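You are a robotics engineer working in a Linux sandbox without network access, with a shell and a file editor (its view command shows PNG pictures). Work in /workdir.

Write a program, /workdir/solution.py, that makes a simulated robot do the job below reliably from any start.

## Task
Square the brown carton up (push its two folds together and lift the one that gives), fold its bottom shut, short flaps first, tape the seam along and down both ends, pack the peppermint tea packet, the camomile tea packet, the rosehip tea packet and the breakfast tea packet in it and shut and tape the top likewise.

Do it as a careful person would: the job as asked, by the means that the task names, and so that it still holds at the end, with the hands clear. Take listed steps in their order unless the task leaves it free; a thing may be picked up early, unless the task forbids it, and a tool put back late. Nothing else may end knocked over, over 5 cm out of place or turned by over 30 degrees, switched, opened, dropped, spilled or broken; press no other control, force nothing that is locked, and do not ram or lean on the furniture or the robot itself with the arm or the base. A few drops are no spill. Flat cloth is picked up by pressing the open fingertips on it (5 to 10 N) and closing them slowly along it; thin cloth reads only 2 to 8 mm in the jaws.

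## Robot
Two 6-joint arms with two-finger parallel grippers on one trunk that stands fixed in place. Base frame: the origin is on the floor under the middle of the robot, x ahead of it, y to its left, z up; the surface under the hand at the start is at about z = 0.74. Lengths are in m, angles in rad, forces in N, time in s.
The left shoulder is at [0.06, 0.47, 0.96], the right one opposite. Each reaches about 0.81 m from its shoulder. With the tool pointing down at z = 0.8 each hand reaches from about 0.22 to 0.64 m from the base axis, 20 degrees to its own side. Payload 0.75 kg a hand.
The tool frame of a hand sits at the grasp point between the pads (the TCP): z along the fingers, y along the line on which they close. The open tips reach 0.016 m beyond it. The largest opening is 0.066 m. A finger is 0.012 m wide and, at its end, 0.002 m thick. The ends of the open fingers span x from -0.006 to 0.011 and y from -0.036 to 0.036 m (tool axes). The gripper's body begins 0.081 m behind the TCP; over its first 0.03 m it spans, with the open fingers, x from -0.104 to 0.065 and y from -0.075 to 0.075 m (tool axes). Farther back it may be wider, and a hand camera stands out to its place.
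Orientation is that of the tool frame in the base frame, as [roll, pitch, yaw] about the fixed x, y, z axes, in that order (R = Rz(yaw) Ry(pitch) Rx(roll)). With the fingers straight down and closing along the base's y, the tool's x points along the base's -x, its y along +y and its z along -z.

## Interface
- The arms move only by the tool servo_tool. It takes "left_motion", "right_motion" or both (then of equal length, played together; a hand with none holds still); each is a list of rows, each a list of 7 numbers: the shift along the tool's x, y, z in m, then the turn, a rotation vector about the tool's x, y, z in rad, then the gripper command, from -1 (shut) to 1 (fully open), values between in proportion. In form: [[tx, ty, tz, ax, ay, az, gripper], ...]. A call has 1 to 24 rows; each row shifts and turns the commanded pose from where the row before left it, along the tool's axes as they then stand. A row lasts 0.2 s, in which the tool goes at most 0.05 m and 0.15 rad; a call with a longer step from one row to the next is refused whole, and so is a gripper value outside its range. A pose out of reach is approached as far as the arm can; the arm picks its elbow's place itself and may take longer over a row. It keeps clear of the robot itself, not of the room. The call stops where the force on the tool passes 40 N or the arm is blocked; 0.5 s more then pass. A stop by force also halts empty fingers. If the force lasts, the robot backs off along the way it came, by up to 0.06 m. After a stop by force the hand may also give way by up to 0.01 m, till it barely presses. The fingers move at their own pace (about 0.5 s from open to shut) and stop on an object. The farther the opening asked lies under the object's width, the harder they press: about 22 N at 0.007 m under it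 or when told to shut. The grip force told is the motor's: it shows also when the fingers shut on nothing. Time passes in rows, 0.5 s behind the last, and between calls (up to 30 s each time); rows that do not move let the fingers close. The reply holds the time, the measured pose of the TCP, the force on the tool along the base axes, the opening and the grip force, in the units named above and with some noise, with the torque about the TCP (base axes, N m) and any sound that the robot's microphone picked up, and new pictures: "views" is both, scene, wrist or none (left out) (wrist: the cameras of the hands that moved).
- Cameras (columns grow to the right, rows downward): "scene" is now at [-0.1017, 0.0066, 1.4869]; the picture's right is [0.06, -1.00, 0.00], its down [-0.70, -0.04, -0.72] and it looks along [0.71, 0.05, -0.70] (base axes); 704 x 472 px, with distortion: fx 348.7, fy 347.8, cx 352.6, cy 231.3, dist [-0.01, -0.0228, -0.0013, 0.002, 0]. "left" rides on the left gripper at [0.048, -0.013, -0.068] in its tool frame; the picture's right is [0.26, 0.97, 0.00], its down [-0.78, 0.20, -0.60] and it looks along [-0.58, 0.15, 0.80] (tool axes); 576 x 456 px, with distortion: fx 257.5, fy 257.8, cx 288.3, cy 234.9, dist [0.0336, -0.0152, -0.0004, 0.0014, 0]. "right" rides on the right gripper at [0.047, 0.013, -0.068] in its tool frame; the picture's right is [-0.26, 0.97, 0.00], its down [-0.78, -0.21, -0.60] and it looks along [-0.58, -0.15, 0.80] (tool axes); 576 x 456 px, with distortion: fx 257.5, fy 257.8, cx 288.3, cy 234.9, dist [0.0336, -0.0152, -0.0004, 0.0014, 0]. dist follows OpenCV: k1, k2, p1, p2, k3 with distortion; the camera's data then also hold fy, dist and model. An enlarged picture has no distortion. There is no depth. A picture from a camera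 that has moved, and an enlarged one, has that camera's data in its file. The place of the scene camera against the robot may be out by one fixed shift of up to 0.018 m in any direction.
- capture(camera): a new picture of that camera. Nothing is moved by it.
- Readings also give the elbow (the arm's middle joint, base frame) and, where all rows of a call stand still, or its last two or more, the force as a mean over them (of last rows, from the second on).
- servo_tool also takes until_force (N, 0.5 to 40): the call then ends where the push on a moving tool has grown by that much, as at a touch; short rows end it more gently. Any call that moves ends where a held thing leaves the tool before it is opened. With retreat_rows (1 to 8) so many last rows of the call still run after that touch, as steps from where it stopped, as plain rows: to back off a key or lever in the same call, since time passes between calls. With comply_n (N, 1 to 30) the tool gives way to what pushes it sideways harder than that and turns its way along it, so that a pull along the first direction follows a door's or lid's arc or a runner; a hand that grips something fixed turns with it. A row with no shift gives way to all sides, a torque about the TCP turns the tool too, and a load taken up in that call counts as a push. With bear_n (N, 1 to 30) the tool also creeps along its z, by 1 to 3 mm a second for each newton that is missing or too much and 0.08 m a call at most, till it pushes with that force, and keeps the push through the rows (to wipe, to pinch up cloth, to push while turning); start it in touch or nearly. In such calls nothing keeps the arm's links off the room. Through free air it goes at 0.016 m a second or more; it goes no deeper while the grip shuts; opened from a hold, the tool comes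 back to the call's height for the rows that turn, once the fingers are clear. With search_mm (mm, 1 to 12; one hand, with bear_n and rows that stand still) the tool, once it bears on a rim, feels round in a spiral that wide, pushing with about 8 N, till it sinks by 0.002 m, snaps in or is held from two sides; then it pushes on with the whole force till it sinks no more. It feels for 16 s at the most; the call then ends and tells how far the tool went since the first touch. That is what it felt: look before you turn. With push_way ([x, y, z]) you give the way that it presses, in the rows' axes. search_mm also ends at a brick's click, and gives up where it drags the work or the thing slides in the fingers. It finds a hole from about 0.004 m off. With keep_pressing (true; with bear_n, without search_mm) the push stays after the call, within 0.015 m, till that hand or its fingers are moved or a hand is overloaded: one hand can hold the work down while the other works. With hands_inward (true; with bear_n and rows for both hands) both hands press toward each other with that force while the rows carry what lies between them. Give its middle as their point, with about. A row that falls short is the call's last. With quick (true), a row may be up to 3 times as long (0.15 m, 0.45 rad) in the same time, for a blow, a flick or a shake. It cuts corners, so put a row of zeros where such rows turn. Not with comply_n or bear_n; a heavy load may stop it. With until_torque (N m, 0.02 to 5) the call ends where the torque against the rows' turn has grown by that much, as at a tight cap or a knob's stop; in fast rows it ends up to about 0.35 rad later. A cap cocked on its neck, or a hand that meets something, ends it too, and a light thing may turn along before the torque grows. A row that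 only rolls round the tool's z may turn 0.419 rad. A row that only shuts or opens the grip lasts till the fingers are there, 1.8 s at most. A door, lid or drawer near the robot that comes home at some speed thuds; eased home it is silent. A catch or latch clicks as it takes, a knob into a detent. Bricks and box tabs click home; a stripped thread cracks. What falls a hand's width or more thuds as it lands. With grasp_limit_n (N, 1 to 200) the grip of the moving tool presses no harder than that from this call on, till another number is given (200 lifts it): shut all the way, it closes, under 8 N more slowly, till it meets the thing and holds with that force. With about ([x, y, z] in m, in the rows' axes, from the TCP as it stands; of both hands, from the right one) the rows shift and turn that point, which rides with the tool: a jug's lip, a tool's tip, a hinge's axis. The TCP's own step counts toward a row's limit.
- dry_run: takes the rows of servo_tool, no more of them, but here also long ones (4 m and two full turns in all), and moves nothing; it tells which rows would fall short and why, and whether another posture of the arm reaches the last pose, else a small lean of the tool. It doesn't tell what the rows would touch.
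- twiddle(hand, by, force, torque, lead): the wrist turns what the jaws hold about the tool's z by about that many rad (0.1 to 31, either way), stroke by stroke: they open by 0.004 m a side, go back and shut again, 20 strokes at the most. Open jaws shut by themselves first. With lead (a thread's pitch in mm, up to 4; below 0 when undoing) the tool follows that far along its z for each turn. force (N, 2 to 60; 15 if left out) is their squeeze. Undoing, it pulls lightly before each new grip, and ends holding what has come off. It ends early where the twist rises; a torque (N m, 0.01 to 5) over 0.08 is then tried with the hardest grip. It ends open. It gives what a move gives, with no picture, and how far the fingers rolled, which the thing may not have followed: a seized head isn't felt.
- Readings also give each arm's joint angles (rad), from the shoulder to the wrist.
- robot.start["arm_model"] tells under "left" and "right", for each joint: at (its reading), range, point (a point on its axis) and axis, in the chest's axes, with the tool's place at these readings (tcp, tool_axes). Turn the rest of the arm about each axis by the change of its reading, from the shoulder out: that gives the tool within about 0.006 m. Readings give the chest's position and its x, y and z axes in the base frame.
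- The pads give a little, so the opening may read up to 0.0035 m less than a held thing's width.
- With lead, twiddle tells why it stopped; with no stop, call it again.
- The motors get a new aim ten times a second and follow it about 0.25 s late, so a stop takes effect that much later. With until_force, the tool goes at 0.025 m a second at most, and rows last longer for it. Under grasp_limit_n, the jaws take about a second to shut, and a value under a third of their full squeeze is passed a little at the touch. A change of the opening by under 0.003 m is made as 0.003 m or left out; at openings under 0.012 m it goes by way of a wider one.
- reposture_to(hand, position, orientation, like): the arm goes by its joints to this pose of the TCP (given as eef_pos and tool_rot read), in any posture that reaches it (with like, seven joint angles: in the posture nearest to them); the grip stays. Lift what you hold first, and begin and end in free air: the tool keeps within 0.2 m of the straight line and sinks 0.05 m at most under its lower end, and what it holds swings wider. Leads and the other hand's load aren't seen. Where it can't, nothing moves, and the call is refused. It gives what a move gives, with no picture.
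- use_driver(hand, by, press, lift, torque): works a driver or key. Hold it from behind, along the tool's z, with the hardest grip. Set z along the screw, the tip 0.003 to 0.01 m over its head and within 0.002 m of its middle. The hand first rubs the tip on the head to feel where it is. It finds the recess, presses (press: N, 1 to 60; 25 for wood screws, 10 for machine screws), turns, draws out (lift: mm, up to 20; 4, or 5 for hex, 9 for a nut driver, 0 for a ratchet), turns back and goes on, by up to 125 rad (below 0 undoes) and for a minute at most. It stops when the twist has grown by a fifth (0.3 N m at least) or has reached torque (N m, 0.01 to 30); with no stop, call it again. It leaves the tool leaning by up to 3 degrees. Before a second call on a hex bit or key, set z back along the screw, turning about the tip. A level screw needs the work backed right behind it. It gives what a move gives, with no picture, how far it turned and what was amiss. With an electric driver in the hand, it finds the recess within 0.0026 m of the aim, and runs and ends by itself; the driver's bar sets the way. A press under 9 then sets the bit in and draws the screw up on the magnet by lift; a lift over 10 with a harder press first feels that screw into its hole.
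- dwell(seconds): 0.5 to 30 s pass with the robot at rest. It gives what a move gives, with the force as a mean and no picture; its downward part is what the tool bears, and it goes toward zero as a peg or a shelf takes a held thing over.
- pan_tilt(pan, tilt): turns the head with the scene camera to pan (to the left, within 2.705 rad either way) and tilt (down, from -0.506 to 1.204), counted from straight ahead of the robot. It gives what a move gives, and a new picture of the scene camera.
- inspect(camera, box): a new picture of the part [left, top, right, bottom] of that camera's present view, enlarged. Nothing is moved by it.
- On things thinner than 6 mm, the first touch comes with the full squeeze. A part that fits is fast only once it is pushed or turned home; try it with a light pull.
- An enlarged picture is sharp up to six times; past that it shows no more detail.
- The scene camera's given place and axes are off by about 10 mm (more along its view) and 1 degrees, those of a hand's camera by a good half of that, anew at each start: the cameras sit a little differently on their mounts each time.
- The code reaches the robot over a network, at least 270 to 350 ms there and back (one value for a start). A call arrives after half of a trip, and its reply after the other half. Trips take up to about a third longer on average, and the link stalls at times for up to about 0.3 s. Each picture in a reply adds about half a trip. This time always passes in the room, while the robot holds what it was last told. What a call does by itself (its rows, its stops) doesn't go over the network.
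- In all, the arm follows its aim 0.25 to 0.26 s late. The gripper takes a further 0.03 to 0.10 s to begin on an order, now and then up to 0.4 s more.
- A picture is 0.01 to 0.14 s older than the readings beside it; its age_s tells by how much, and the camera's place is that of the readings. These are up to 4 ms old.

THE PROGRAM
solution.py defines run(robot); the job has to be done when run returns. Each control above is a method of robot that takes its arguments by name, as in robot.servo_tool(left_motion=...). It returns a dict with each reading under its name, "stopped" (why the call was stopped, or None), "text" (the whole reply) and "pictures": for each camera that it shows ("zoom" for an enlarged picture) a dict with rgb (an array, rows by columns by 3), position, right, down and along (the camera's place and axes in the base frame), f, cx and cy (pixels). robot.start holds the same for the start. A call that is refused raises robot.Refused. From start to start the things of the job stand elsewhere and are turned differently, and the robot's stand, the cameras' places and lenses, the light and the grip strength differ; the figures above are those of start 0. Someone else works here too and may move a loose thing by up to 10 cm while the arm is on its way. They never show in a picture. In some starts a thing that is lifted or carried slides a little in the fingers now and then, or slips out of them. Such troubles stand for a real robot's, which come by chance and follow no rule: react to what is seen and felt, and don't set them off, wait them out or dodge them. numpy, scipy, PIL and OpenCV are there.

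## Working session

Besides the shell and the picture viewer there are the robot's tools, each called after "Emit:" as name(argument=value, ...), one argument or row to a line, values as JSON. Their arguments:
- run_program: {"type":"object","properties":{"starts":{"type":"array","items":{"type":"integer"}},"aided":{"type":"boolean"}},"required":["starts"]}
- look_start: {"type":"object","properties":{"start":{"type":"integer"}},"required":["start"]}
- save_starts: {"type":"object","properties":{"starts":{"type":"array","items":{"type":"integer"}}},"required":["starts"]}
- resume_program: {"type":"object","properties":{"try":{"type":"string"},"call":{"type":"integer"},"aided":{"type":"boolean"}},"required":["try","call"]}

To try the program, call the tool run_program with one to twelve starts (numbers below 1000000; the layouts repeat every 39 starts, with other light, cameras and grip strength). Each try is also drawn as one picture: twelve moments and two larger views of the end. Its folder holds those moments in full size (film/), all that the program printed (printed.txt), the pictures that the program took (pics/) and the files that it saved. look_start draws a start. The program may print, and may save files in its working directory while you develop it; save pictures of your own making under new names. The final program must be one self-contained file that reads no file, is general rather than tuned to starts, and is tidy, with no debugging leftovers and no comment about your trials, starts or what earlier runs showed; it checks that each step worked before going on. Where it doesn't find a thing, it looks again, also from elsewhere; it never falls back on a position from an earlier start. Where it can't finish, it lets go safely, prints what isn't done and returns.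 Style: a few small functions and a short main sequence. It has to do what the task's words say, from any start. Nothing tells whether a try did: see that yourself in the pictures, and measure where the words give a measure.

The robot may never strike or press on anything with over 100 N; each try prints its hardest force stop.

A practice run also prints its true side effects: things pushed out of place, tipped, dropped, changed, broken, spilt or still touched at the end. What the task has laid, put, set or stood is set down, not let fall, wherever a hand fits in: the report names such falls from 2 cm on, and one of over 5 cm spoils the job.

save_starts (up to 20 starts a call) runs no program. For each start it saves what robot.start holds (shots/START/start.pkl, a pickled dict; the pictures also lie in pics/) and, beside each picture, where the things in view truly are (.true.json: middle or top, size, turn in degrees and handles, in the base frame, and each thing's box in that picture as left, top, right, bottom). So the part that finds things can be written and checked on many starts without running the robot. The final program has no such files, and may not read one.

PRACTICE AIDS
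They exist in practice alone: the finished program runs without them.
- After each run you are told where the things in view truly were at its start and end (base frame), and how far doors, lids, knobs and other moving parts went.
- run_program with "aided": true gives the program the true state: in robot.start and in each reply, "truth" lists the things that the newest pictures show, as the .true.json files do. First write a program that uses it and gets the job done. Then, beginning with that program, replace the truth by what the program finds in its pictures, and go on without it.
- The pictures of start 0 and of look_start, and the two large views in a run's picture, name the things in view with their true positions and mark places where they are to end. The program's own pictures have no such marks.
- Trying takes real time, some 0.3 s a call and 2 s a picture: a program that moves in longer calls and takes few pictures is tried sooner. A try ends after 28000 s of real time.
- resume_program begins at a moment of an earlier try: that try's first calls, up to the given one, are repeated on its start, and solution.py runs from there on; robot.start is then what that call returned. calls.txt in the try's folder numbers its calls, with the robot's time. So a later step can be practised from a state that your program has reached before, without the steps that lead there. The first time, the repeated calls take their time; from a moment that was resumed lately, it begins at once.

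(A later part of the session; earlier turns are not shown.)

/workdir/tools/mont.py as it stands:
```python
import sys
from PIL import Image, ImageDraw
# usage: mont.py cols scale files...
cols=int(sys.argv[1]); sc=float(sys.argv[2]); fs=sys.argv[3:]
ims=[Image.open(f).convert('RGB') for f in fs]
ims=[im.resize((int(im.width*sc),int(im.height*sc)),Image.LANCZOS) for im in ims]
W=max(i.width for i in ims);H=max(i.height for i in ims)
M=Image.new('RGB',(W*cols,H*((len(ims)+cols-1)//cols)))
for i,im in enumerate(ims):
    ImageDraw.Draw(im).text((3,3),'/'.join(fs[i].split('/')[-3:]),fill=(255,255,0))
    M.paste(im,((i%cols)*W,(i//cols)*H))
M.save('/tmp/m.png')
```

View /workdir/runs/004_start5/pics/006_zoom.png

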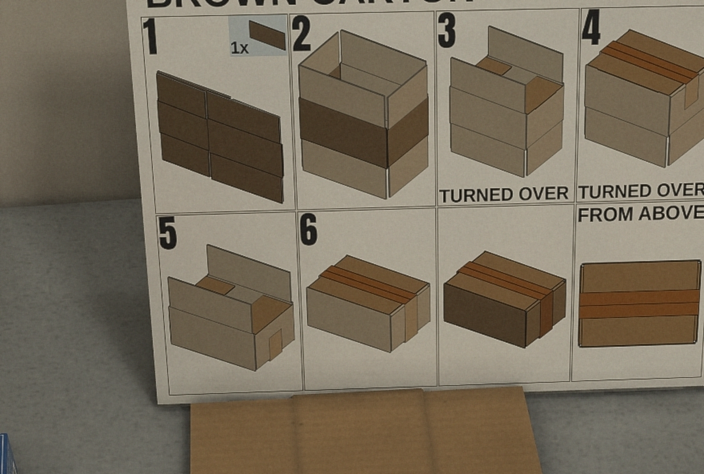

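View /workdir/runs/004_start5/pics/007_zoom.png

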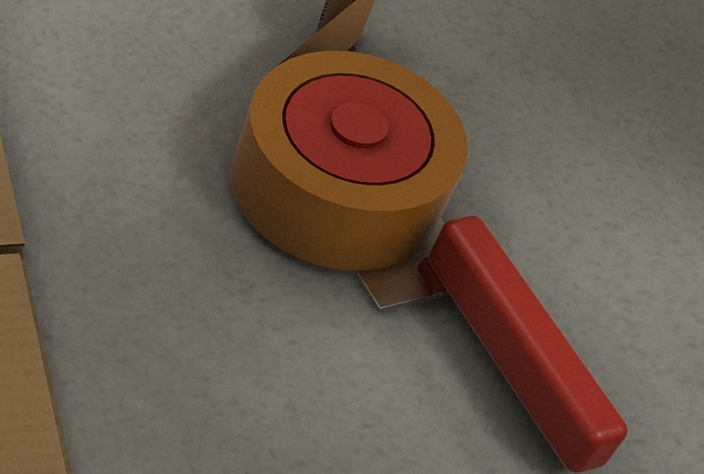

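View /workdir/runs/004_start5/pics/008_zoom.png

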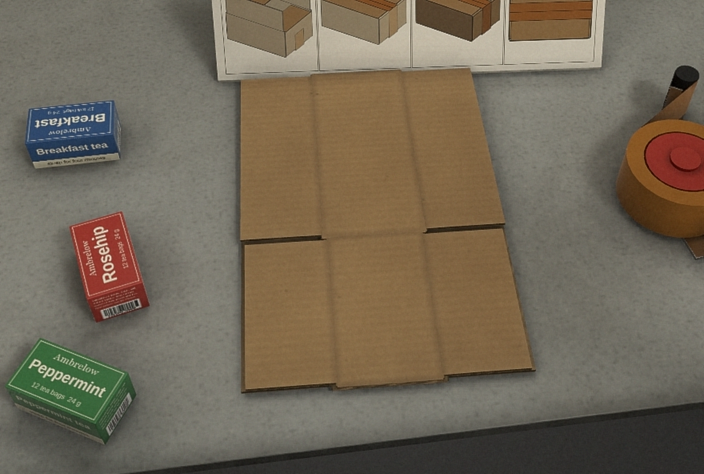

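View /tmp/m.png

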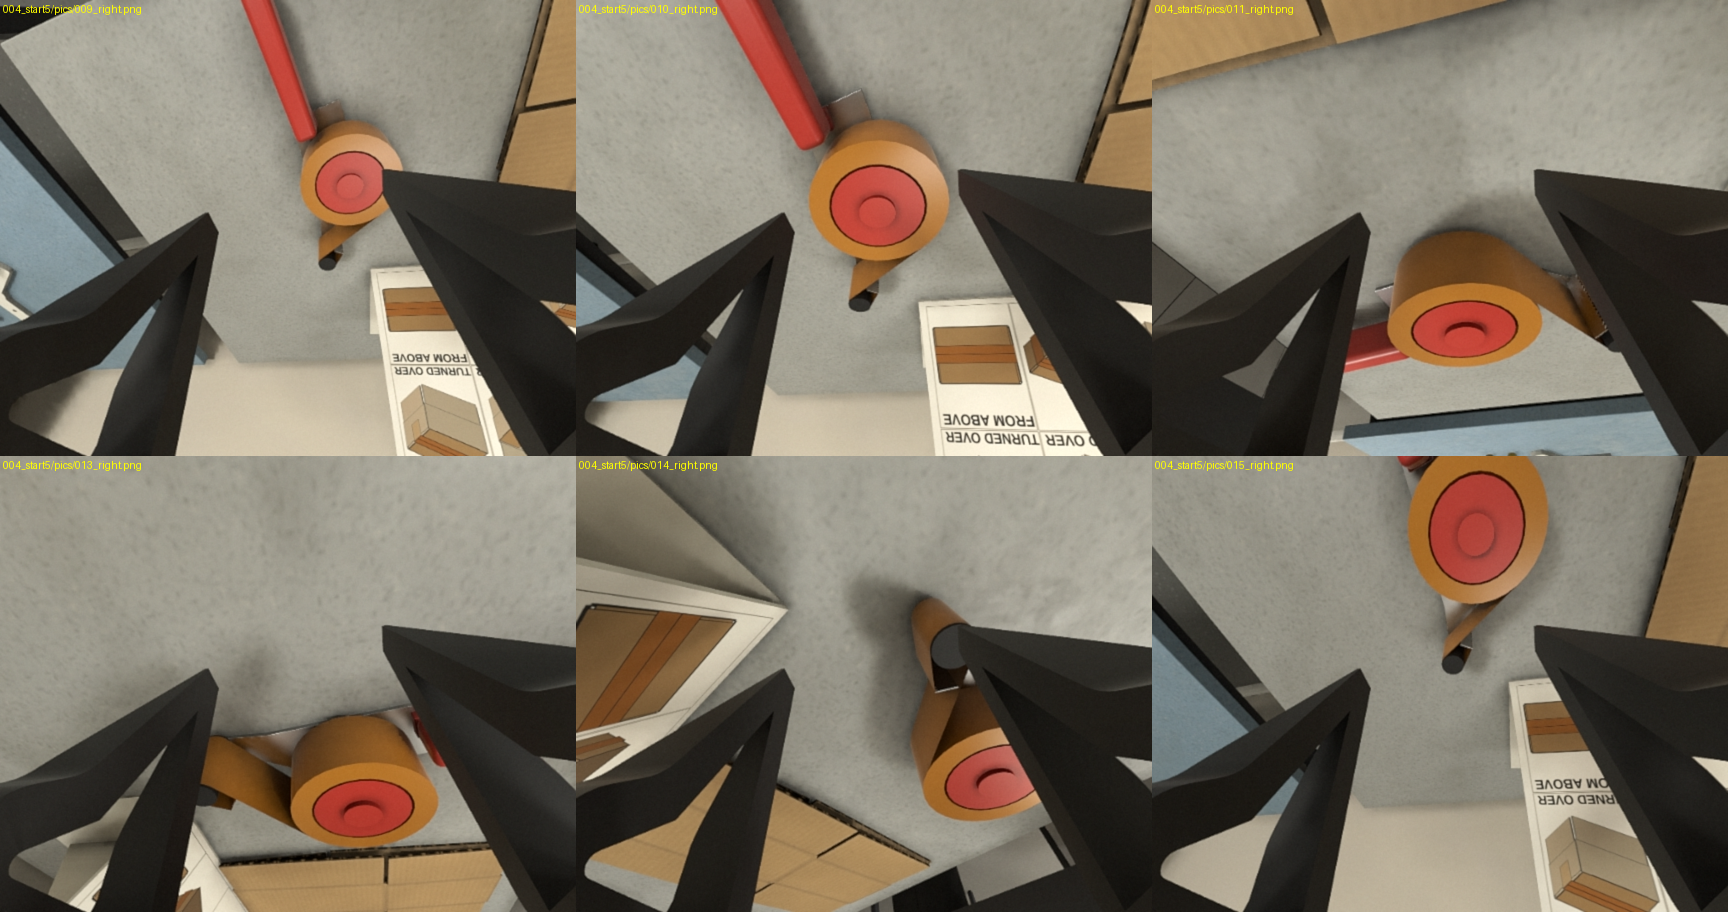

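```bash
cd /workdir; mkdir -p dev; cat > dev/lib0.py <<'E'
import numpy as np, time, pickle, os, cv2
from scipy.spatial.transform import Rotation as Rot
np.set_printoptions(precision=4,suppress=True,linewidth=200)
A=lambda *a: np.array(a,float)
DOWN=np.diag([-1.,1,-1])
X,Y,Z=np.eye(3)
def unit(v): return np.asarray(v,float)/np.linalg.norm(v)
def rot(axis,deg): return Rot.from_rotvec(unit(axis)*np.radians(deg)).as_matrix()
def frame(z,y):
    z=unit(z); y=unit(y-z*(z@y)); return np.c_[np.cross(y,z),y,z]
def proj(c,P):
    d=np.array(P)-c['position']; return np.stack([c['cx']+c['f']*(d@c['right'])/(d@c['along']), c['cy']+c['f']*(d@c['down'])/(d@c['along'])],-1)
class Bot:
    def __init__(s,robot):
        s.robot=robot; s.r=robot.start; s.n=0; s.T={}
        s.cmd={h:s.pose(h) for h in ('left','right')}
        s.grip={h:(-1 if s.r[h+'_gripper_force']>5 else min(1,s.r[h+'_width']/0.033-1)) for h in ('left','right')}
        s.scene=s.r['pictures'].get('scene'); s.note(s.r)
    def note(s,r):
        s.new={t['name']:t for t in r.get('truth') or []}
        s.T.update(s.new)
        if 'scene' in r['pictures']: s.scene=r['pictures']['scene']
    def call(s,name,**k):
        r=getattr(s.robot,name)(**k); s.n+=1
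        if 'left_eef_pos' in r: s.r=r
        s.note(r); return r
    def pose(s,h): return np.array(s.r[h+'_eef_pos']), Rot.from_euler('xyz',s.r[h+'_tool_rot']).as_matrix()
    def move(s,left=None,right=None,step=0.04,turn=0.13,hold=0,**opt):
        """left/right: list of (p,R,g) waypoints (None keeps)."""
        ways={h:(w if isinstance(w,list) else [w]) for h,w in (('left',left),('right',right)) if w is not None}
        cur={h:(*s.cmd[h],s.grip[h]) for h in ways}
        rows={h:[] for h in ways}; poses={h:[] for h in ways}
        for i in range(max(map(len,ways.values()))):
            tg={};n=1
            for h,w in ways.items():
                t=list(w[min(i,len(w)-1)])+[None]*2
                tg[h]=[c if x is None else x for x,c in zip(t,cur[h])]; tg[h][0]=np.array(tg[h][0],float)
                n=max(n,np.linalg.norm(tg[h][0]-cur[h][0])/step,Rot.from_matrix(cur[h][1].T@tg[h][1]).magnitude()/turn)
            n=int(np.ceil(n-1e-6))
            for h in ways:
                p,R,_=cur[h]; dp=(tg[h][0]-p)/n; rv=Rot.from_matrix(R.T@tg[h][1]).as_rotvec()/n
                for k in range(n):
                    rows[h].append([*map(float,R.T@dp),*map(float,rv),float(tg[h][2])]); p=p+dp; R=R@Rot.from_rotvec(rv).as_matrix(); poses[h].append((p,R,tg[h][2]))
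                cur[h]=(p,R,tg[h][2])
        for h in ways:
            rows[h]+=[[0,0,0,0,0,0,float(cur[h][2])]]*hold; poses[h]+=[cur[h]]*hold
        N=len(rows[h])
        for a in range(0,N,24):
            o=dict(opt)
            if a+24<N: o.pop('views',None)
            r=s.call('servo_tool',**{h+'_motion':rows[h][a:a+24] for h in ways},**o)
            for h in ways:
                p,R,g=poses[h][min(a+24,N)-1]; s.cmd[h]=(p,R); s.grip[h]=g
            extra=[l for l in r['text'].split('\n') if not l.startswith(('t:','left_','right_','chest','head','left joints','right joints'))]
            if extra: print('   >>',extra)
            if r['stopped']:
                print('   STOP',r['stopped'])
                for h in ways: s.cmd[h]=s.pose(h)
                return False
        return True
    def show(s,tag,*hs):
        for h in hs:
            p,R=s.pose(h); c,Rc=s.cmd[h]
            print(f"[{s.n}] t={s.r['t']} {tag} {h} p={p} err_mm={np.round((p-c)*1000,1)} rot={np.round(np.degrees(Rot.from_matrix(R@Rc.T).as_rotvec()),1)} F={s.r[h+'_contact_force']} M={s.r[h+'_moment']} w={s.r[h+'_width']} gf={s.r[h+'_gripper_force']}")
    def zoom(s,P,half,cam='scene'):
        if cam=='scene':
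            if s.scene is None: s.call('capture',camera='scene')
            c=s.scene
        else: c=s.call('capture',camera=cam)['pictures'][cam]
        u,v=proj(c,P); k=half*c['f']/((np.array(P)-c['position'])@c['along'])
        H,W=c['rgb'].shape[:2]; kv=k*H/W
        u=np.clip(u,k,W-k); v=np.clip(v,kv,H-kv)
        return s.call('inspect',camera=cam,box=[int(u-k),int(v-kv),int(u+k),int(v+kv)])['pictures']['zoom']
    def carton(s,tag=''):
        c=s.new.get('brown carton',{})
        print(f'[{s.n}]',tag,'carton',c.get('centre'),c.get('yaw'),c.get('tilt'),{''.join(w[0] for w in n.split()[2:]):t['now'] for n,t in sorted(s.new.items()) if 'now' in t})
E
cat > tools/mk.sh <<'E'
#!/bin/bash
cd /workdir; cat "$@" > solution.py; python3 -m py_compile solution.py && echo built
E
chmod +x tools/mk.sh
cat > dev/e1.py <<'E'
def run(robot):
    b=Bot(robot)
    b.move(left=([0.35,0.45,1.05],DOWN),right=([0.33,-0.42,1.0],DOWN))
    b.call('pan_tilt',pan=-0.3,tilt=0.85)
    g=np.array([0.406,-0.396,0.769]); Rg=rot(Z,9)
    nose=g+Rg@A(0.14,0.0,0)
    # camera straight above the nose / roll / handle
    for tgt,hgt,half in ((g,0.33,0.19),(nose,0.2,0.05)):
        R=rot(Y,-5)@DOWN
        b.move(right=(tgt+A(0,0,hgt)-R@A(0.047,0.013,-0.068),R)); b.show('above','right')
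        b.zoom(tgt,half,'right')
    R=rot(Z,-90)@rot(Y,-45)@DOWN
    b.move(right=(nose+A(0,0.06,0.07),R)); b.zoom(nose,0.05,'right')
    R=rot(Z,90)@rot(Y,-45)@DOWN
    b.move(right=[(nose+A(0,0,0.12),DOWN),(nose+A(0,-0.06,0.07),R)]); b.zoom(nose,0.05,'right')
    b.move(right=(g+A(-0.05,0,0.15),DOWN))
    print(b.T['red tape gun'])
    # look at the grippers
    b.move(left=([0.35,0.08,0.95],frame(-Y,X)),right=([0.35,-0.08,0.95],frame(Y,Z)))
    b.show('horiz','left','right'); print(b.r['text'])
    b.zoom([0.35,0,0.95],0.3)
    b.move(left=(None,None,-1),right=(None,None,-1),views='wrist')
    b.zoom([0.35,0,0.95],0.3)
E
tools/mk.sh dev/lib0.py dev/e1.py
```

```text
built
```

Emit:
run_program(
  starts=[5],
  aided=true,
)

```text
start 5: the program ran to its end; ended at 34 s after 20 calls; force stops 0; side effects: none; picture: runs/005_start5/film.png
truly, at the start (base frame, m): brown carton middle [0.383, -0.083, 0.742], turned -3.0 degrees; peppermint tea packet middle [0.292, 0.18, 0.759], turned -120.0 degrees; brown carton inside top [0.381, -0.125, 0.818], turned -3.0 degrees; camomile tea packet middle [0.42, 0.395, 0.759], turned -38.0 degrees; rosehip tea packet middle [0.413, 0.156, 0.759], turned 14.0 degrees; breakfast tea packet middle [0.58, 0.198, 0.759], turned 91.0 degrees; brown carton left top flap middle [0.352, 0.001, 0.748], turned to 0.0 degrees (shut 90.0, open 0.0); brown carton left wall middle [0.348, -0.081, 0.748], turned to 2.0 degrees (shut 90.0, open 0.0); brown carton front top flap middle [0.387, 0.003, 0.742], turned to 0.0 degrees (shut 90.0, open 0.0); brown carton left bottom flap middle [0.344, -0.164, 0.748], turned to 0.0 degrees (shut 90.0, open 0.0); brown carton front bottom flap middle [0.379, -0.169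, 0.742], turned to 0.0 degrees (shut 90.0, open 0.0); brown carton back top flap middle [0.537, -0.004, 0.751], turned to 0.0 degrees (shut 90.0, open 0.0); brown carton back wall middle [0.533, -0.09, 0.751], turned to 178.0 degrees (shut 90.0, open 0.0); brown carton back bottom flap middle [0.529, -0.176, 0.751], turned to 0.0 degrees (shut 90.0, open 0.0); brown carton right top flap middle [0.572, -0.009, 0.744], turned to -0.0 degrees (shut 90.0, open 0.0); red tape gun middle [0.406, -0.396, 0.769], turned 9.0 degrees
truly, at the end (base frame, m): brown carton middle [0.383, -0.083, 0.742], turned -3.0 degrees; peppermint tea packet middle [0.292, 0.18, 0.759], turned -120.0 degrees; brown carton inside top [0.381, -0.125, 0.818], turned -3.0 degrees; camomile tea packet middle [0.42, 0.395, 0.759], turned -38.0 degrees; rosehip tea packet middle [0.413, 0.156, 0.759], turned 14.0 degrees; breakfast tea packet middle [0.58, 0.198, 0.759], turned 91.0 degrees; brown carton left wall middle [0.348, -0.081, 0.748], turned to 2.0 degrees (shut 90.0, open 0.0); brown carton left top flap middle [0.352, 0.001, 0.748], turned to 0.0 degrees (shut 90.0, open 0.0); brown carton left bottom flap middle [0.344, -0.164, 0.748], turned to 0.0 degrees (shut 90.0, open 0.0); brown carton front top flap middle [0.387, 0.003, 0.742], turned to 0.0 degrees (shut 90.0, open 0.0); brown carton front bottom flap middle [0.379, -0.169, 0.742], turned to 0.0 degrees (shut 90.0, open 0.0); brown carton back top flap middle [0.537, -0.004, 0.751], turned to 0.0 degrees (shut 90.0, open 0.0); brown carton back wall middle [0.533, -0.09, 0.751], turned to 178.0 degrees (shut 90.0, open 0.0); brown carton back bottom flap middle [0.529, -0.176, 0.751], turned to 0.0 degrees (shut 90.0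, open 0.0); red tape gun middle [0.406, -0.396, 0.769], turned 9.0 degrees; leaflet middle [0.736, -0.162, 0.873], turned -94.0 degrees
truly, parts that move: brown carton left top flap turns from 90 (shut) to 0 (open) degrees: 0 at the start, 0 to 0 on the way, 0 at the end; brown carton left wall turns from 90 (shut) to 0 (open) degrees: 2 at the start, 2 to 2 on the way, 2 at the end; brown carton front top flap turns from 90 (shut) to 0 (open) degrees: 0 at the start, 0 to 0 on the way, 0 at the end; brown carton left bottom flap turns from 90 (shut) to 0 (open) degrees: 0 at the start, 0 to 0 on the way, 0 at the end; brown carton front bottom flap turns from 90 (shut) to 0 (open) degrees: 0 at the start, 0 to 0 on the way, 0 at the end; brown carton back top flap turns from 90 (shut) to 0 (open) degrees: 0 at the start, 0 to 0 on the way, 0 at the end; brown carton back wall turns from 90 (shut) to 0 (open) degrees: 178 at the start, 178 to 178 on the way, 178 at the end; brown carton back bottom flap turns from 90 (shut) to 0 (open) degrees: 0 at the start, 0 to 0 on the way, 0 at the end
[3] t=6.3 above right p=[ 0.4542 -0.4072  1.0333] err_mm=[-4.5  1.8 -2.1] rot=[ 1.1  0.7 -0. ] F=[-5.2, 0.4, -2.5] M=[0.02, -0.03, -0.05] w=0.0659 gf=0.1
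[6] t=9.2 above right p=[ 0.5922 -0.3841  0.9043] err_mm=[-4.8  3.  -1.1] rot=[1.  0.7 0. ] F=[-8.0, -1.6, -1.0] M=[0.08, -0.03, -0.04] w=0.0659 gf=0.0
{'name': 'red tape gun', 'centre': [0.406, -0.396, 0.769], 'size': [0.307, 0.125, 0.058], 'yaw': 9.0, 'tilt': 0, 'foot_top_z': [0.74, 0.798], 'handles': [[0.316, -0.427, 0.769]]}
[17] t=31.1 horiz left p=[0.3502 0.0841 0.9494] err_mm=[ 0.2  4.1 -0.6] rot=[0.8 0.1 0.2] F=[-3.1, 3.5, 2.2] M=[0.09, 0.05, -0.04] w=0.0659 gf=0.1
[17] t=31.1 horiz right p=[ 0.3482 -0.0817  0.952 ] err_mm=[-1.8 -1.7  2. ] rot=[-0.3  0.4 -0. ] F=[-3.1, -1.8, 2.6] M=[-0.11, 0.06, -0.03] w=0.0659 gf=0.1
t: 31.1
left_eef_pos: [0.3502, 0.0841, 0.9494]
left_tool_rot: [-3.07, 1.557, 1.646]
left_contact_force: [-3.1, 3.5, 2.2]
left_moment: [0.09, 0.05, -0.04]
left_width: 0.0659
left_gripper_force: 0.1
left_joint angles: [0.572, 0.445, 0.0, 2.129, 2.065, 1.262, -2.648]
left_elbow: [0.214, 0.371, 1.205]
right_eef_pos: [0.3482, -0.0817, 0.952]
right_tool_rot: [1.576, -0.007, -3.142]
right_contact_force: [-3.1, -1.8, 2.6]
right_moment: [-0.11, 0.06, -0.03]
right_width: 0.0659
right_gripper_force: 0.1
right_joint angles: [0.579, 0.443, 0.0, 2.128, 2.07, 1.267, -1.07]
right_elbow: [0.2128, -0.3699, 1.205]
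left joints allow a turn about the tool's z of: [0.349, -5.585]
right joints allow a turn about the tool's z of: [4.014, -1.92]
chest position: [-0.0001, -0.0, 0.9598]
chest axes: [[1.0, 0.0, 0.0], [0.0, 1.0, 0.0], [0.0, 0.0, 1.0]]
head pan, tilt: [-0.302, 0.852]
```

```bash
cd /workdir; python3 tools/mont.py 3 1 runs/005_start5/pics/*_zoom.png
```

```text
(no output)
```

View /tmp/m.png

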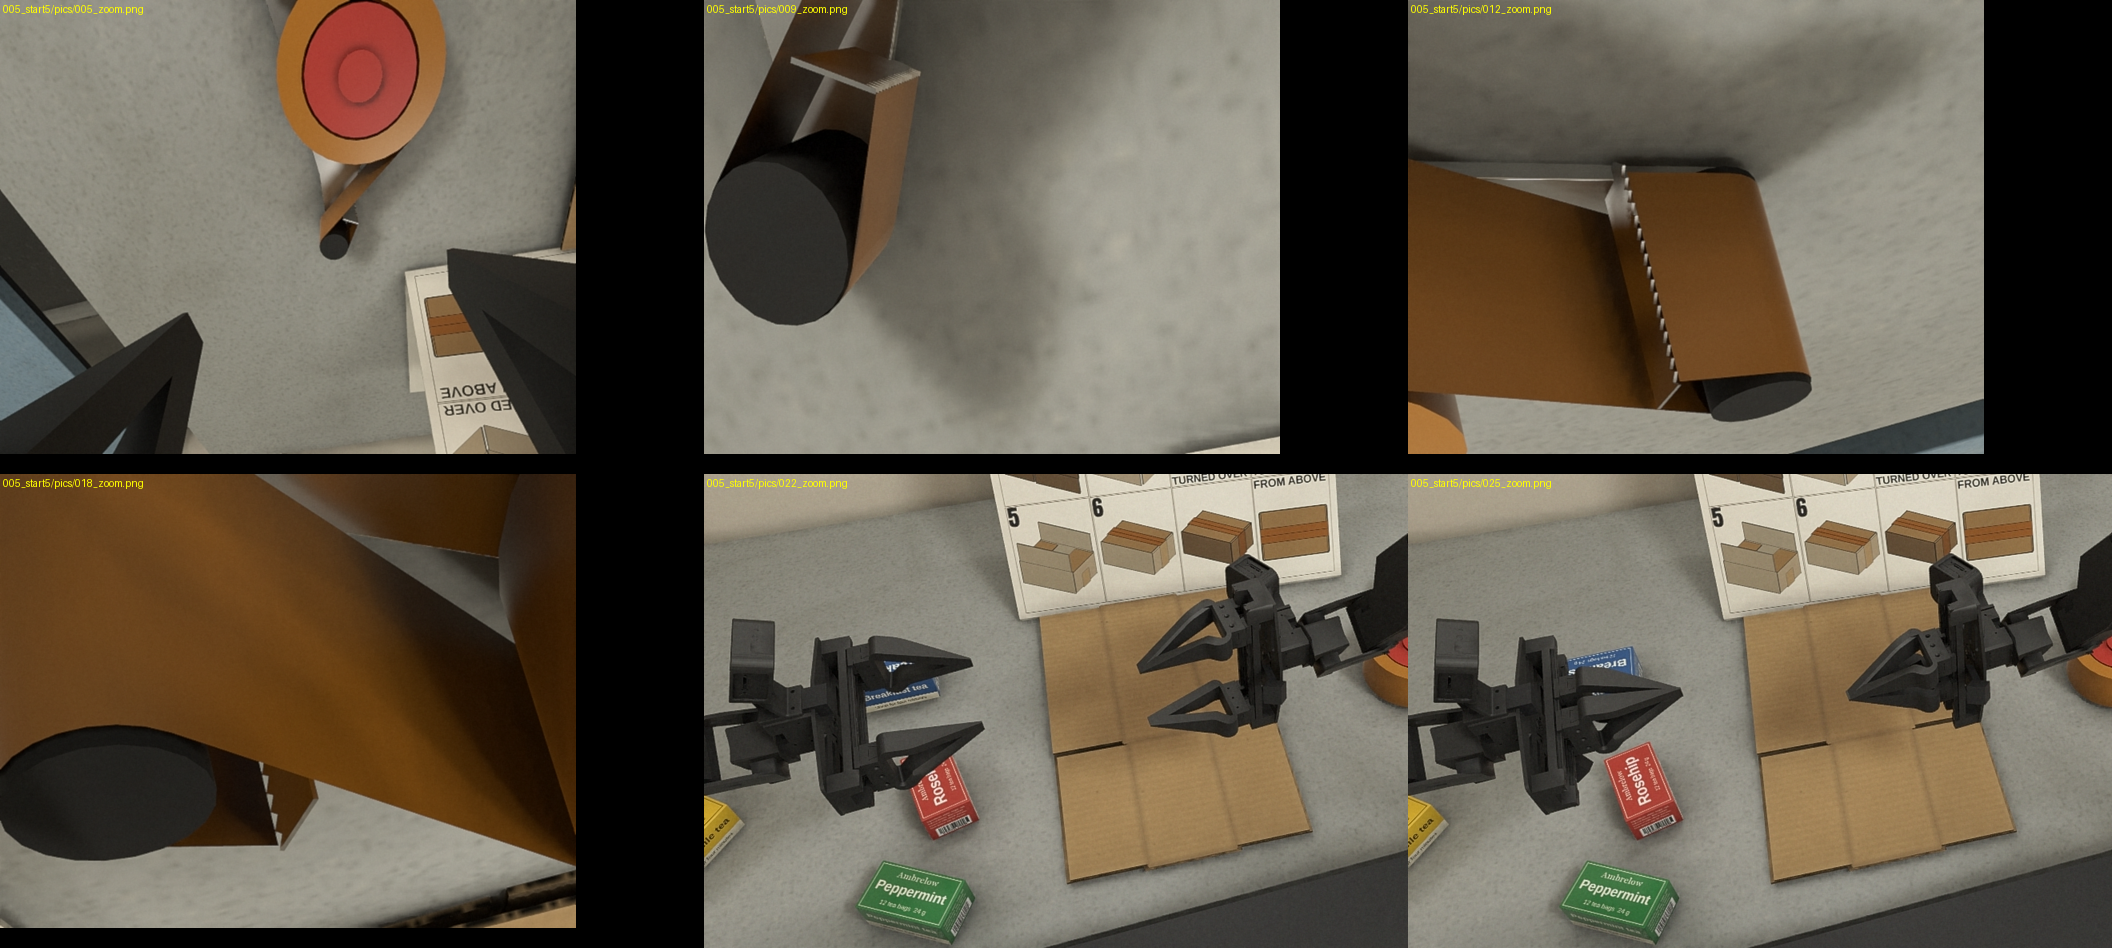

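```bash
cd /workdir; cat > tools/cam.py <<'E'
import json,numpy as np,cv2
from PIL import Image
def load(f):
    c=json.load(open(f.replace('.png','.json')))
    c={k:(np.array(v) if isinstance(v,list) else v) for k,v in c.items()}
    c['rgb']=np.array(Image.open(f).convert('RGB')); return c
def proj(c,P):
    d=np.array(P)-c['position']; x=(d@c['right'])/(d@c['along']); y=(d@c['down'])/(d@c['along'])
    if 'dist' in c:
        k1,k2,p1,p2,k3=c['dist']; r2=x*x+y*y; k=1+k1*r2+k2*r2*r2
        x,y=x*k+2*p1*x*y+p2*(r2+2*x*x),y*k+p1*(r2+2*y*y)+2*p2*x*y
    return np.stack([c['cx']+c['f']*x,c['cy']+c.get('fy',c['f'])*y],-1)
def rect(c,o,yaw,z,xr,yr,res):
    a=np.radians(yaw); ex=np.array([np.cos(a),np.sin(a),0]); ey=np.array([-np.sin(a),np.cos(a),0])
    xs=np.arange(xr[0],xr[1],res); ys=np.arange(yr[1],yr[0],-res)
    P=np.array([o[0],o[1],z])+xs[None,:,None]*ex+ys[:,None,None]*ey
    uv=proj(c,P).astype(np.float32); im=cv2.remap(c['rgb'],uv[...,0],uv[...,1],cv2.INTER_CUBIC)
    for x in np.arange(np.ceil(xr[0]*50)/50,xr[1],0.02):
        i=int((x-xr[0])/res); im[::3,min(i,im.shape[1]-1)]=(0,255,255); cv2.putText(im,f'{x*1000:.0f}',(i+1,10),0,0.35,(255,255,0))
    for y in np.arange(np.ceil(yr[0]*50)/50,yr[1],0.02):
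        i=int((yr[1]-y)/res); im[min(i,im.shape[0]-1),::3]=(0,255,255); cv2.putText(im,f'{y*1000:.0f}',(1,i-1),0,0.35,(255,255,0))
    return im
E
python3 -c "
import sys; sys.path.insert(0,'tools')
from cam import *
o=[0.406,-0.396]
a=rect(load('runs/004_start5/pics/009_right.png'),o,9,0.796,(-0.2,0.2),(-0.09,0.09),0.0004)
b=rect(load('runs/004_start5/pics/007_zoom.png'),o,9,0.796,(-0.2,0.2),(-0.09,0.09),0.0004)
c=rect(load('runs/005_start5/pics/005_zoom.png'),o,9,0.796,(-0.2,0.2),(-0.09,0.09),0.0004)
d=rect(load('runs/005_start5/pics/009_zoom.png'),o,9,0.796,(0.09,0.19),(-0.025,0.02),0.0001)
e=rect(load('runs/004_start5/pics/005_scene.png'),o,9,0.796,(-0.2,0.2),(-0.09,0.09),0.0004)
f=rect(load('runs/004_start5/pics/008_zoom.png'),o,9,0.796,(-0.2,0.2),(-0.09,0.09),0.0004)
d=rect(load('runs/005_start5/pics/009_zoom.png'),o,9,0.796,(0.06,0.22),(-0.072,0.0),0.00016)
h,w=450,1000
Image.fromarray(np.vstack([np.hstack([a[:h,:w],b[:h,:w]]),np.hstack([c[:h,:w],d[:h,:w]]),np.hstack([e[:h,:w],f[:h,:w]])])).save('/tmp/m.png')
"
```

```text
(no output)
```

View /tmp/m.png

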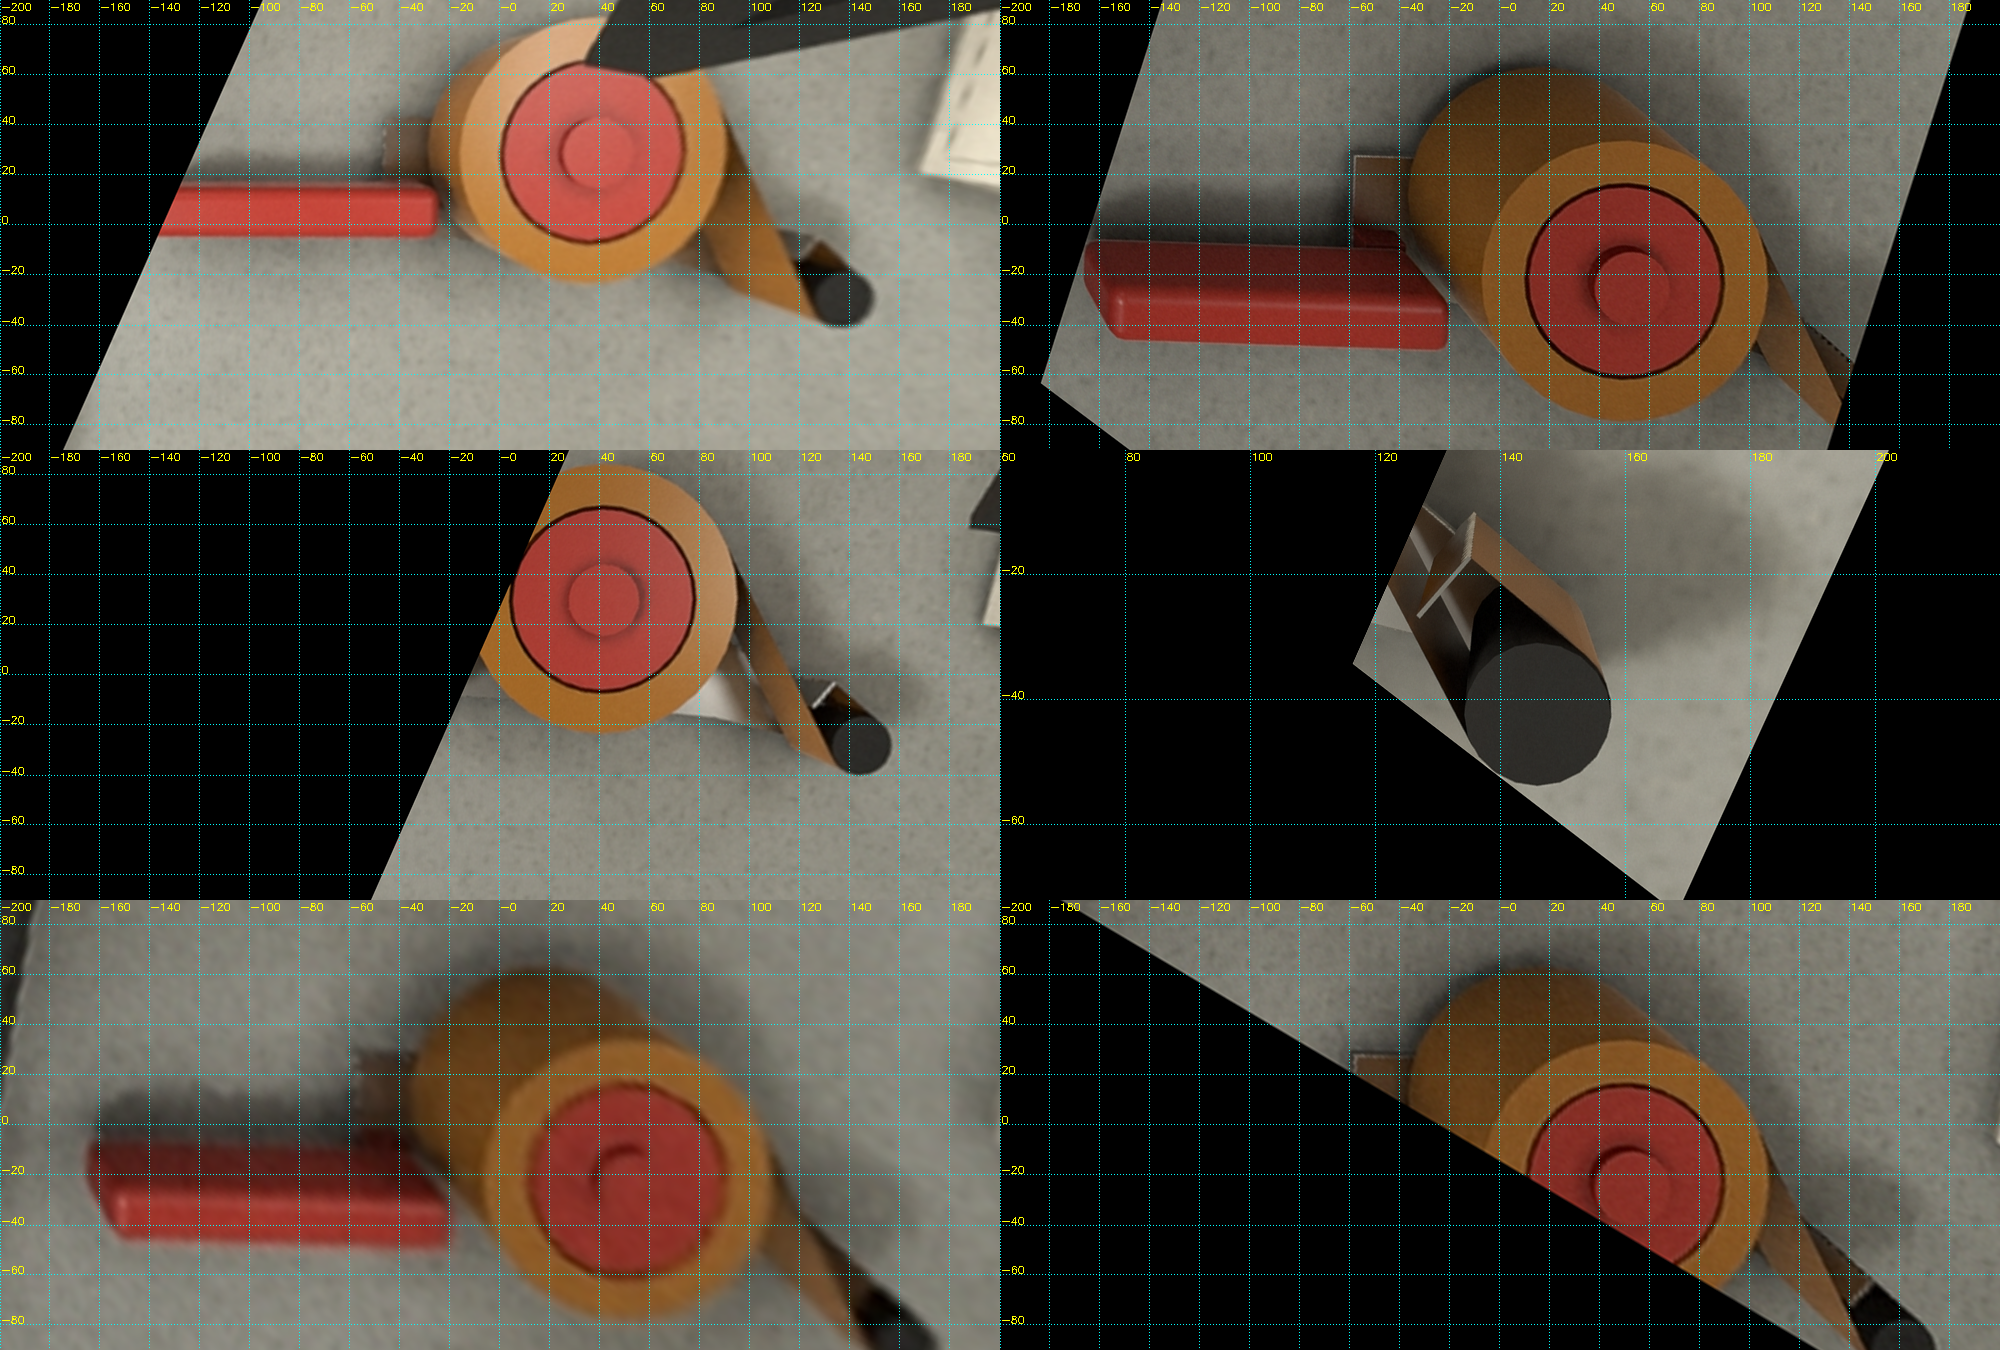

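```bash
cd /workdir
python3 - <<'E'
import json,glob
for s in (20,21,7,28,27):
    T={}
    for f in glob.glob(f'shots/{s}/pics/*.true.json'):
        for t in json.load(open(f))['things']: T[t['name']]=t
    print(s,[(n[:5],t['centre'][:2],t['yaw']) for n,t in T.items() if 'tea' in n or n=='brown carton' or 'gun' in n])
E
cat > dev/e2.py <<'E'
def run(robot):
    b=Bot(robot)
    b.move(left=([0.35,0.35,1.0],DOWN),right=([0.35,-0.42,0.95],DOWN),views='wrist')
    b.call('pan_tilt',pan=-0.2,tilt=0.85)
    t=b.T['red tape gun']; g=A(*t['centre']); Rg=rot(Z,t['yaw']); print(t)
    for gx,tilt in ((-0.04,0),(-0.04,45)):
        R=Rg@rot(Y,-tilt)@DOWN
        p=g+Rg@A(gx,-0.0165,-0.004)
        b.move(right=[(p+A(0,0,0.06),R,0.6)]);b.move(right=(p,R),step=0.015,hold=2); b.show('at','right')
        b.move(right=(None,None,-1),hold=3,views='wrist'); b.show('shut','right')
        b.move(right=(p+A(0,0,0.06),R),step=0.01,hold=3,views='wrist'); b.show('lift','right'); print(b.T['red tape gun'])
        b.zoom(g+A(0,0,0.08),0.22)
        b.call('dwell',seconds=3); b.call('capture',camera='right'); print(b.T['red tape gun'])
        b.move(right=(p,R),step=0.01,hold=2); b.move(right=(None,None,0.6),hold=2); b.move(right=(p+A(0,0,0.1),R),views='wrist')
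        t=b.T['red tape gun']; g=A(*t['centre']); Rg=rot(Z,t['yaw']); print(t)
    c=b.T['brown carton']; o=A(*c['centre'][:2],0.74); u=rot(Z,c['yaw'])@X; v=np.cross(Z,u)
    RL=frame(u*np.sin(0.5)-Z*np.cos(0.5),v); RR=frame(-Z,-v)
    print(RL,RR)
    tip=lambda P,R:P-R[:,2]*0.016
    b.move(left=(tip(o-u*0.135+Z*0.06,RL),RL,1),right=(tip(o+u*0.285+Z*0.06,RR),RR,1))
    for h,R,d in (('left',RL,-0.135),('right',RR,0.285)):
        b.move(**{h:(tip(o+u*d+Z*0.015,R),R)},step=0.02,hold=2); b.show('pre',h)
        b.move(**{h:(tip(o+u*d-Z*0.015,R),R)},step=0.003,until_force=4); b.show('touch',h)
    b.zoom(o+u*0.075,0.3)
    for k in range(5):
        b.move(left=(b.cmd['left'][0]+u*0.005,),right=(b.cmd['right'][0]-u*0.005,),hold=2,views='wrist' if k==4 else 'none'); b.show('push','left','right'); b.carton()
    b.zoom(o+u*0.075,0.3)
E
tools/mk.sh dev/lib0.py dev/e2.py
```

```text
20 [('brown', [0.446, -0.071], -97.0), ('peppe', [0.297, 0.142], 135.0), ('camom', [0.329, 0.266], -98.0), ('roseh', [0.414, 0.108], -150.0), ('break', [0.383, 0.384], 49.0), ('red t', [0.407, -0.43], -16.0)]
21 [('brown', [0.421, -0.065], -90.0), ('peppe', [0.513, 0.145], 112.0), ('camom', [0.391, 0.203], 142.0), ('roseh', [0.612, 0.119], -65.0), ('break', [0.517, 0.277], -174.0)]
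7 [('brown', [0.359, -0.07], -90.0), ('peppe', [0.277, 0.155], -97.0), ('camom', [0.379, 0.192], -53.0), ('roseh', [0.535, 0.066], 137.0), ('break', [0.509, 0.224], 157.0)]
28 [('brown', [0.438, -0.094], -89.0), ('peppe', [0.347, 0.184], -4.0), ('camom', [0.47, 0.312], -43.0), ('roseh', [0.492, 0.157], 72.0), ('break', [0.655, 0.24], -165.0)]
27 [('brown', [0.478, -0.17], -94.0), ('peppe', [0.409, 0.013], -56.0), ('camom', [0.387, 0.124], -110.0), ('roseh', [0.516, 0.024], -147.0), ('break', [0.526, 0.17], 150.0), ('red t', [0.444, -0.528], 12.0)]
built
```

Emit:
run_program(
  starts=[21],
  aided=true,
)

```text
start 21: the program ran to its end; ended at 67 s after 34 calls; force stops 0; side effects: tea carton back is still touched; tea carton left is still touched; picture: runs/006_start21/film.png
truly, at the start (base frame, m): brown carton middle [0.421, -0.065, 0.742], turned -90.0 degrees; peppermint tea packet middle [0.513, 0.145, 0.759], turned 112.0 degrees; brown carton inside top [0.379, -0.066, 0.818], turned -90.0 degrees; camomile tea packet middle [0.391, 0.203, 0.759], turned 142.0 degrees; rosehip tea packet middle [0.612, 0.119, 0.759], turned -65.0 degrees; breakfast tea packet middle [0.517, 0.277, 0.759], turned -174.0 degrees; brown carton left bottom flap middle [0.338, -0.031, 0.748], turned to 0.0 degrees (shut 90.0, open 0.0); brown carton front bottom flap middle [0.335, -0.066, 0.742], turned to 0.0 degrees (shut 90.0, open 0.0); brown carton left wall middle [0.421, -0.03, 0.748], turned to 2.0 degrees (shut 90.0, open 0.0); brown carton back bottom flap middle [0.336, -0.216, 0.751], turned to 0.0 degrees (shut 90.0, open 0.0); brown carton back wall middle [0.422, -0.215, 0.751], turned to 178.0 degrees (shut 90.0, open 0.0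); brown carton left top flap middle [0.503, -0.029, 0.748], turned to 0.0 degrees (shut 90.0, open 0.0); brown carton front top flap middle [0.507, -0.064, 0.742], turned to 0.0 degrees (shut 90.0, open 0.0); brown carton back top flap middle [0.509, -0.214, 0.751], turned to 0.0 degrees (shut 90.0, open 0.0)
truly, at the end (base frame, m): brown carton middle [0.423, -0.06, 0.742], turned -90.0 degrees; peppermint tea packet middle [0.513, 0.145, 0.759], turned 112.0 degrees; brown carton inside top [0.381, -0.06, 0.818], turned -90.0 degrees; camomile tea packet middle [0.391, 0.203, 0.759], turned 142.0 degrees; rosehip tea packet middle [0.612, 0.119, 0.759], turned -65.0 degrees; breakfast tea packet middle [0.517, 0.277, 0.759], turned -174.0 degrees; brown carton right wall middle [0.423, -0.245, 0.744], turned to 2.0 degrees (shut 90.0, open 0.0); brown carton left wall middle [0.423, -0.025, 0.748], turned to 2.0 degrees (shut 90.0, open 0.0); brown carton left top flap middle [0.505, -0.025, 0.748], turned to 0.0 degrees (shut 90.0, open 0.0); brown carton right top flap middle [0.505, -0.245, 0.744], turned to -0.0 degrees (shut 90.0, open 0.0); brown carton back wall middle [0.423, -0.21, 0.751], turned to 178.0 degrees (shut 90.0, open 0.0); brown carton right bottom flap middle [0.34, -0.245, 0.744], turned to -0.0 degrees (shut 90.0, open 0.0); brown carton left bottom flap middle [0.34, -0.025, 0.748], turned to 0.0 degrees (shut 90.0, open 0.0); brown carton front top flap middle [0.509, -0.06, 0.742], turned to 0.0 degrees (shut 90.0, open 0.0); brown carton back top flap middle [0.509, -0.21, 0.751], turned to 0.0 degrees (shut 90.0, open 0.0); brown carton back bottom flap middle [0.336, -0.21, 0.751], turned to 0.0 degrees (shut 90.0, open 0.0)
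truly, parts that move: brown carton left bottom flap turns from 90 (shut) to 0 (open) degrees: 0 at the start, 0 to 0 on the way, 0 at the end; brown carton front bottom flap turns from 90 (shut) to 0 (open) degrees: 0 at the start, 0 to 0 on the way, 0 at the end; brown carton left wall turns from 90 (shut) to 0 (open) degrees: 2 at the start, 2 to 2 on the way, 2 at the end; brown carton back bottom flap turns from 90 (shut) to 0 (open) degrees: 0 at the start, 0 to 0 on the way, 0 at the end; brown carton back wall turns from 90 (shut) to 0 (open) degrees: 178 at the start, 178 to 178 on the way, 178 at the end; brown carton left top flap turns from 90 (shut) to 0 (open) degrees: 0 at the start, 0 to 0 on the way, 0 at the end; brown carton front top flap turns from 90 (shut) to 0 (open) degrees: 0 at the start, 0 to 0 on the way, 0 at the end; brown carton back top flap turns from 90 (shut) to 0 (open) degrees: 0 at the start, 0 to 0 on the way, 0 at the end
the commanded pose now lies on the row's line, as far along as the tool got
[27] t=58.4 touch right p=[ 0.4237 -0.3464  0.7571] err_mm=[0. 0. 0.] rot=[0. 0. 0.] F=[-0.8, -0.2, 4.1] M=[0.0, 0.1, -0.03] w=0.0658 gf=0.2
[29] t=60.2 push left p=[0.4244 0.0753 0.7583] err_mm=[2.  2.6 2.6] rot=[ 0.2 -0.3 -0. ] F=[-4.9, 4.2, 1.4] M=[-0.01, -0.05, 0.0] w=0.066 gf=0.0
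[29] t=60.2 push right p=[ 0.4224 -0.3438  0.7572] err_mm=[-1.3 -2.4  0.1] rot=[-0.2  0.1  0.2] F=[-2.6, -1.4, 0.3] M=[-0.01, -0.02, 0.09] w=0.0658 gf=0.2
[29]  carton [0.421, -0.065, 0.742] -90.0 0 {'bbf': 0.0, 'btf': 0.0, 'bw': 178.0, 'fbf': 0.0, 'ftf': 0.0, 'lbf': 0.0, 'ltf': 0.0, 'lw': 2.0, 'rbf': -0.0}
[30] t=61.7 push left p=[0.4241 0.0702 0.7584] err_mm=[1.7 2.5 2.7] rot=[ 0.2 -0.3 -0.1] F=[-4.1, 4.4, 1.5] M=[-0.08, -0.06, 0.0] w=0.066 gf=0.0
[30] t=61.7 push right p=[ 0.423  -0.3386  0.758 ] err_mm=[-0.7 -2.2  0.9] rot=[-0.1 -0.1  0.2] F=[-3.6, -1.4, 1.7] M=[-0.02, -0.05, 0.07] w=0.0658 gf=0.0
[30]  carton [0.421, -0.065, 0.742] -90.0 0 {'bbf': 0.0, 'btf': 0.0, 'bw': 178.0, 'fbf': 0.0, 'ftf': 0.0, 'lbf': 0.0, 'ltf': 0.0, 'lw': 2.0, 'rbf': -0.0}
[31] t=63.1 push left p=[0.4235 0.0649 0.7578] err_mm=[1.1 2.2 2.1] rot=[ 0.2 -0.3 -0. ] F=[-3.2, 3.7, 2.5] M=[-0.04, -0.02, 0.03] w=0.066 gf=0.1
[31] t=63.1 push right p=[ 0.4229 -0.3343  0.7581] err_mm=[-0.8 -2.9  1. ] rot=[-0.1 -0.1  0.1] F=[-4.3, -2.4, 2.3] M=[0.03, -0.04, 0.08] w=0.0658 gf=0.1
[31]  carton [0.421, -0.065, 0.742] -90.0 0 {'bbf': 0.0, 'btf': 0.0, 'bw': 178.0, 'fbf': 0.0, 'ftf': 0.0, 'lbf': 0.0, 'ltf': 0.0, 'lw': 2.0, 'rbf': -0.0}
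[32] t=64.5 push left p=[0.4239 0.0604 0.758 ] err_mm=[1.5 2.7 2.3] rot=[ 0.2 -0.3 -0. ] F=[-4.0, 4.2, 2.5] M=[-0.05, -0.07, -0.02] w=0.066 gf=0.1
[32] t=64.5 push right p=[ 0.4227 -0.33    0.7581] err_mm=[-1.  -3.6  1. ] rot=[-0.1  0.   0. ] F=[-4.3, -1.9, 2.1] M=[0.02, -0.05, 0.07] w=0.0658 gf=0.0
[32]  carton [0.422, -0.061, 0.742] -90.0 0 {'bbf': 0.0, 'btf': 0.0, 'bw': 178.0, 'fbf': 0.0, 'ftf': 0.0, 'lbf': 0.0, 'ltf': 0.0, 'lw': 2.0, 'rbf': -0.0}
[33] t=65.9 push left p=[0.4258 0.0582 0.7585] err_mm=[3.4 5.5 2.8] rot=[ 0.2 -0.3  0. ] F=[-4.7, 6.6, 3.3] M=[-0.04, -0.01, -0.03] w=0.066 gf=0.1
[33] t=65.9 push right p=[ 0.4229 -0.3286  0.7581] err_mm=[-0.8 -7.2  1. ] rot=[-0.3  0.1 -0.1] F=[-3.6, -4.1, 2.7] M=[0.07, -0.02, 0.11] w=0.0658 gf=0.4
[33]  carton [0.423, -0.06, 0.742] -90.0 0 {'bbf': 0.0, 'btf': 0.0, 'bw': 178.0, 'ftf': 0.0, 'lbf': 0.0, 'ltf': 0.0, 'lw': 2.0, 'rbf': -0.0, 'rtf': -0.0, 'rw': 2.0}
```

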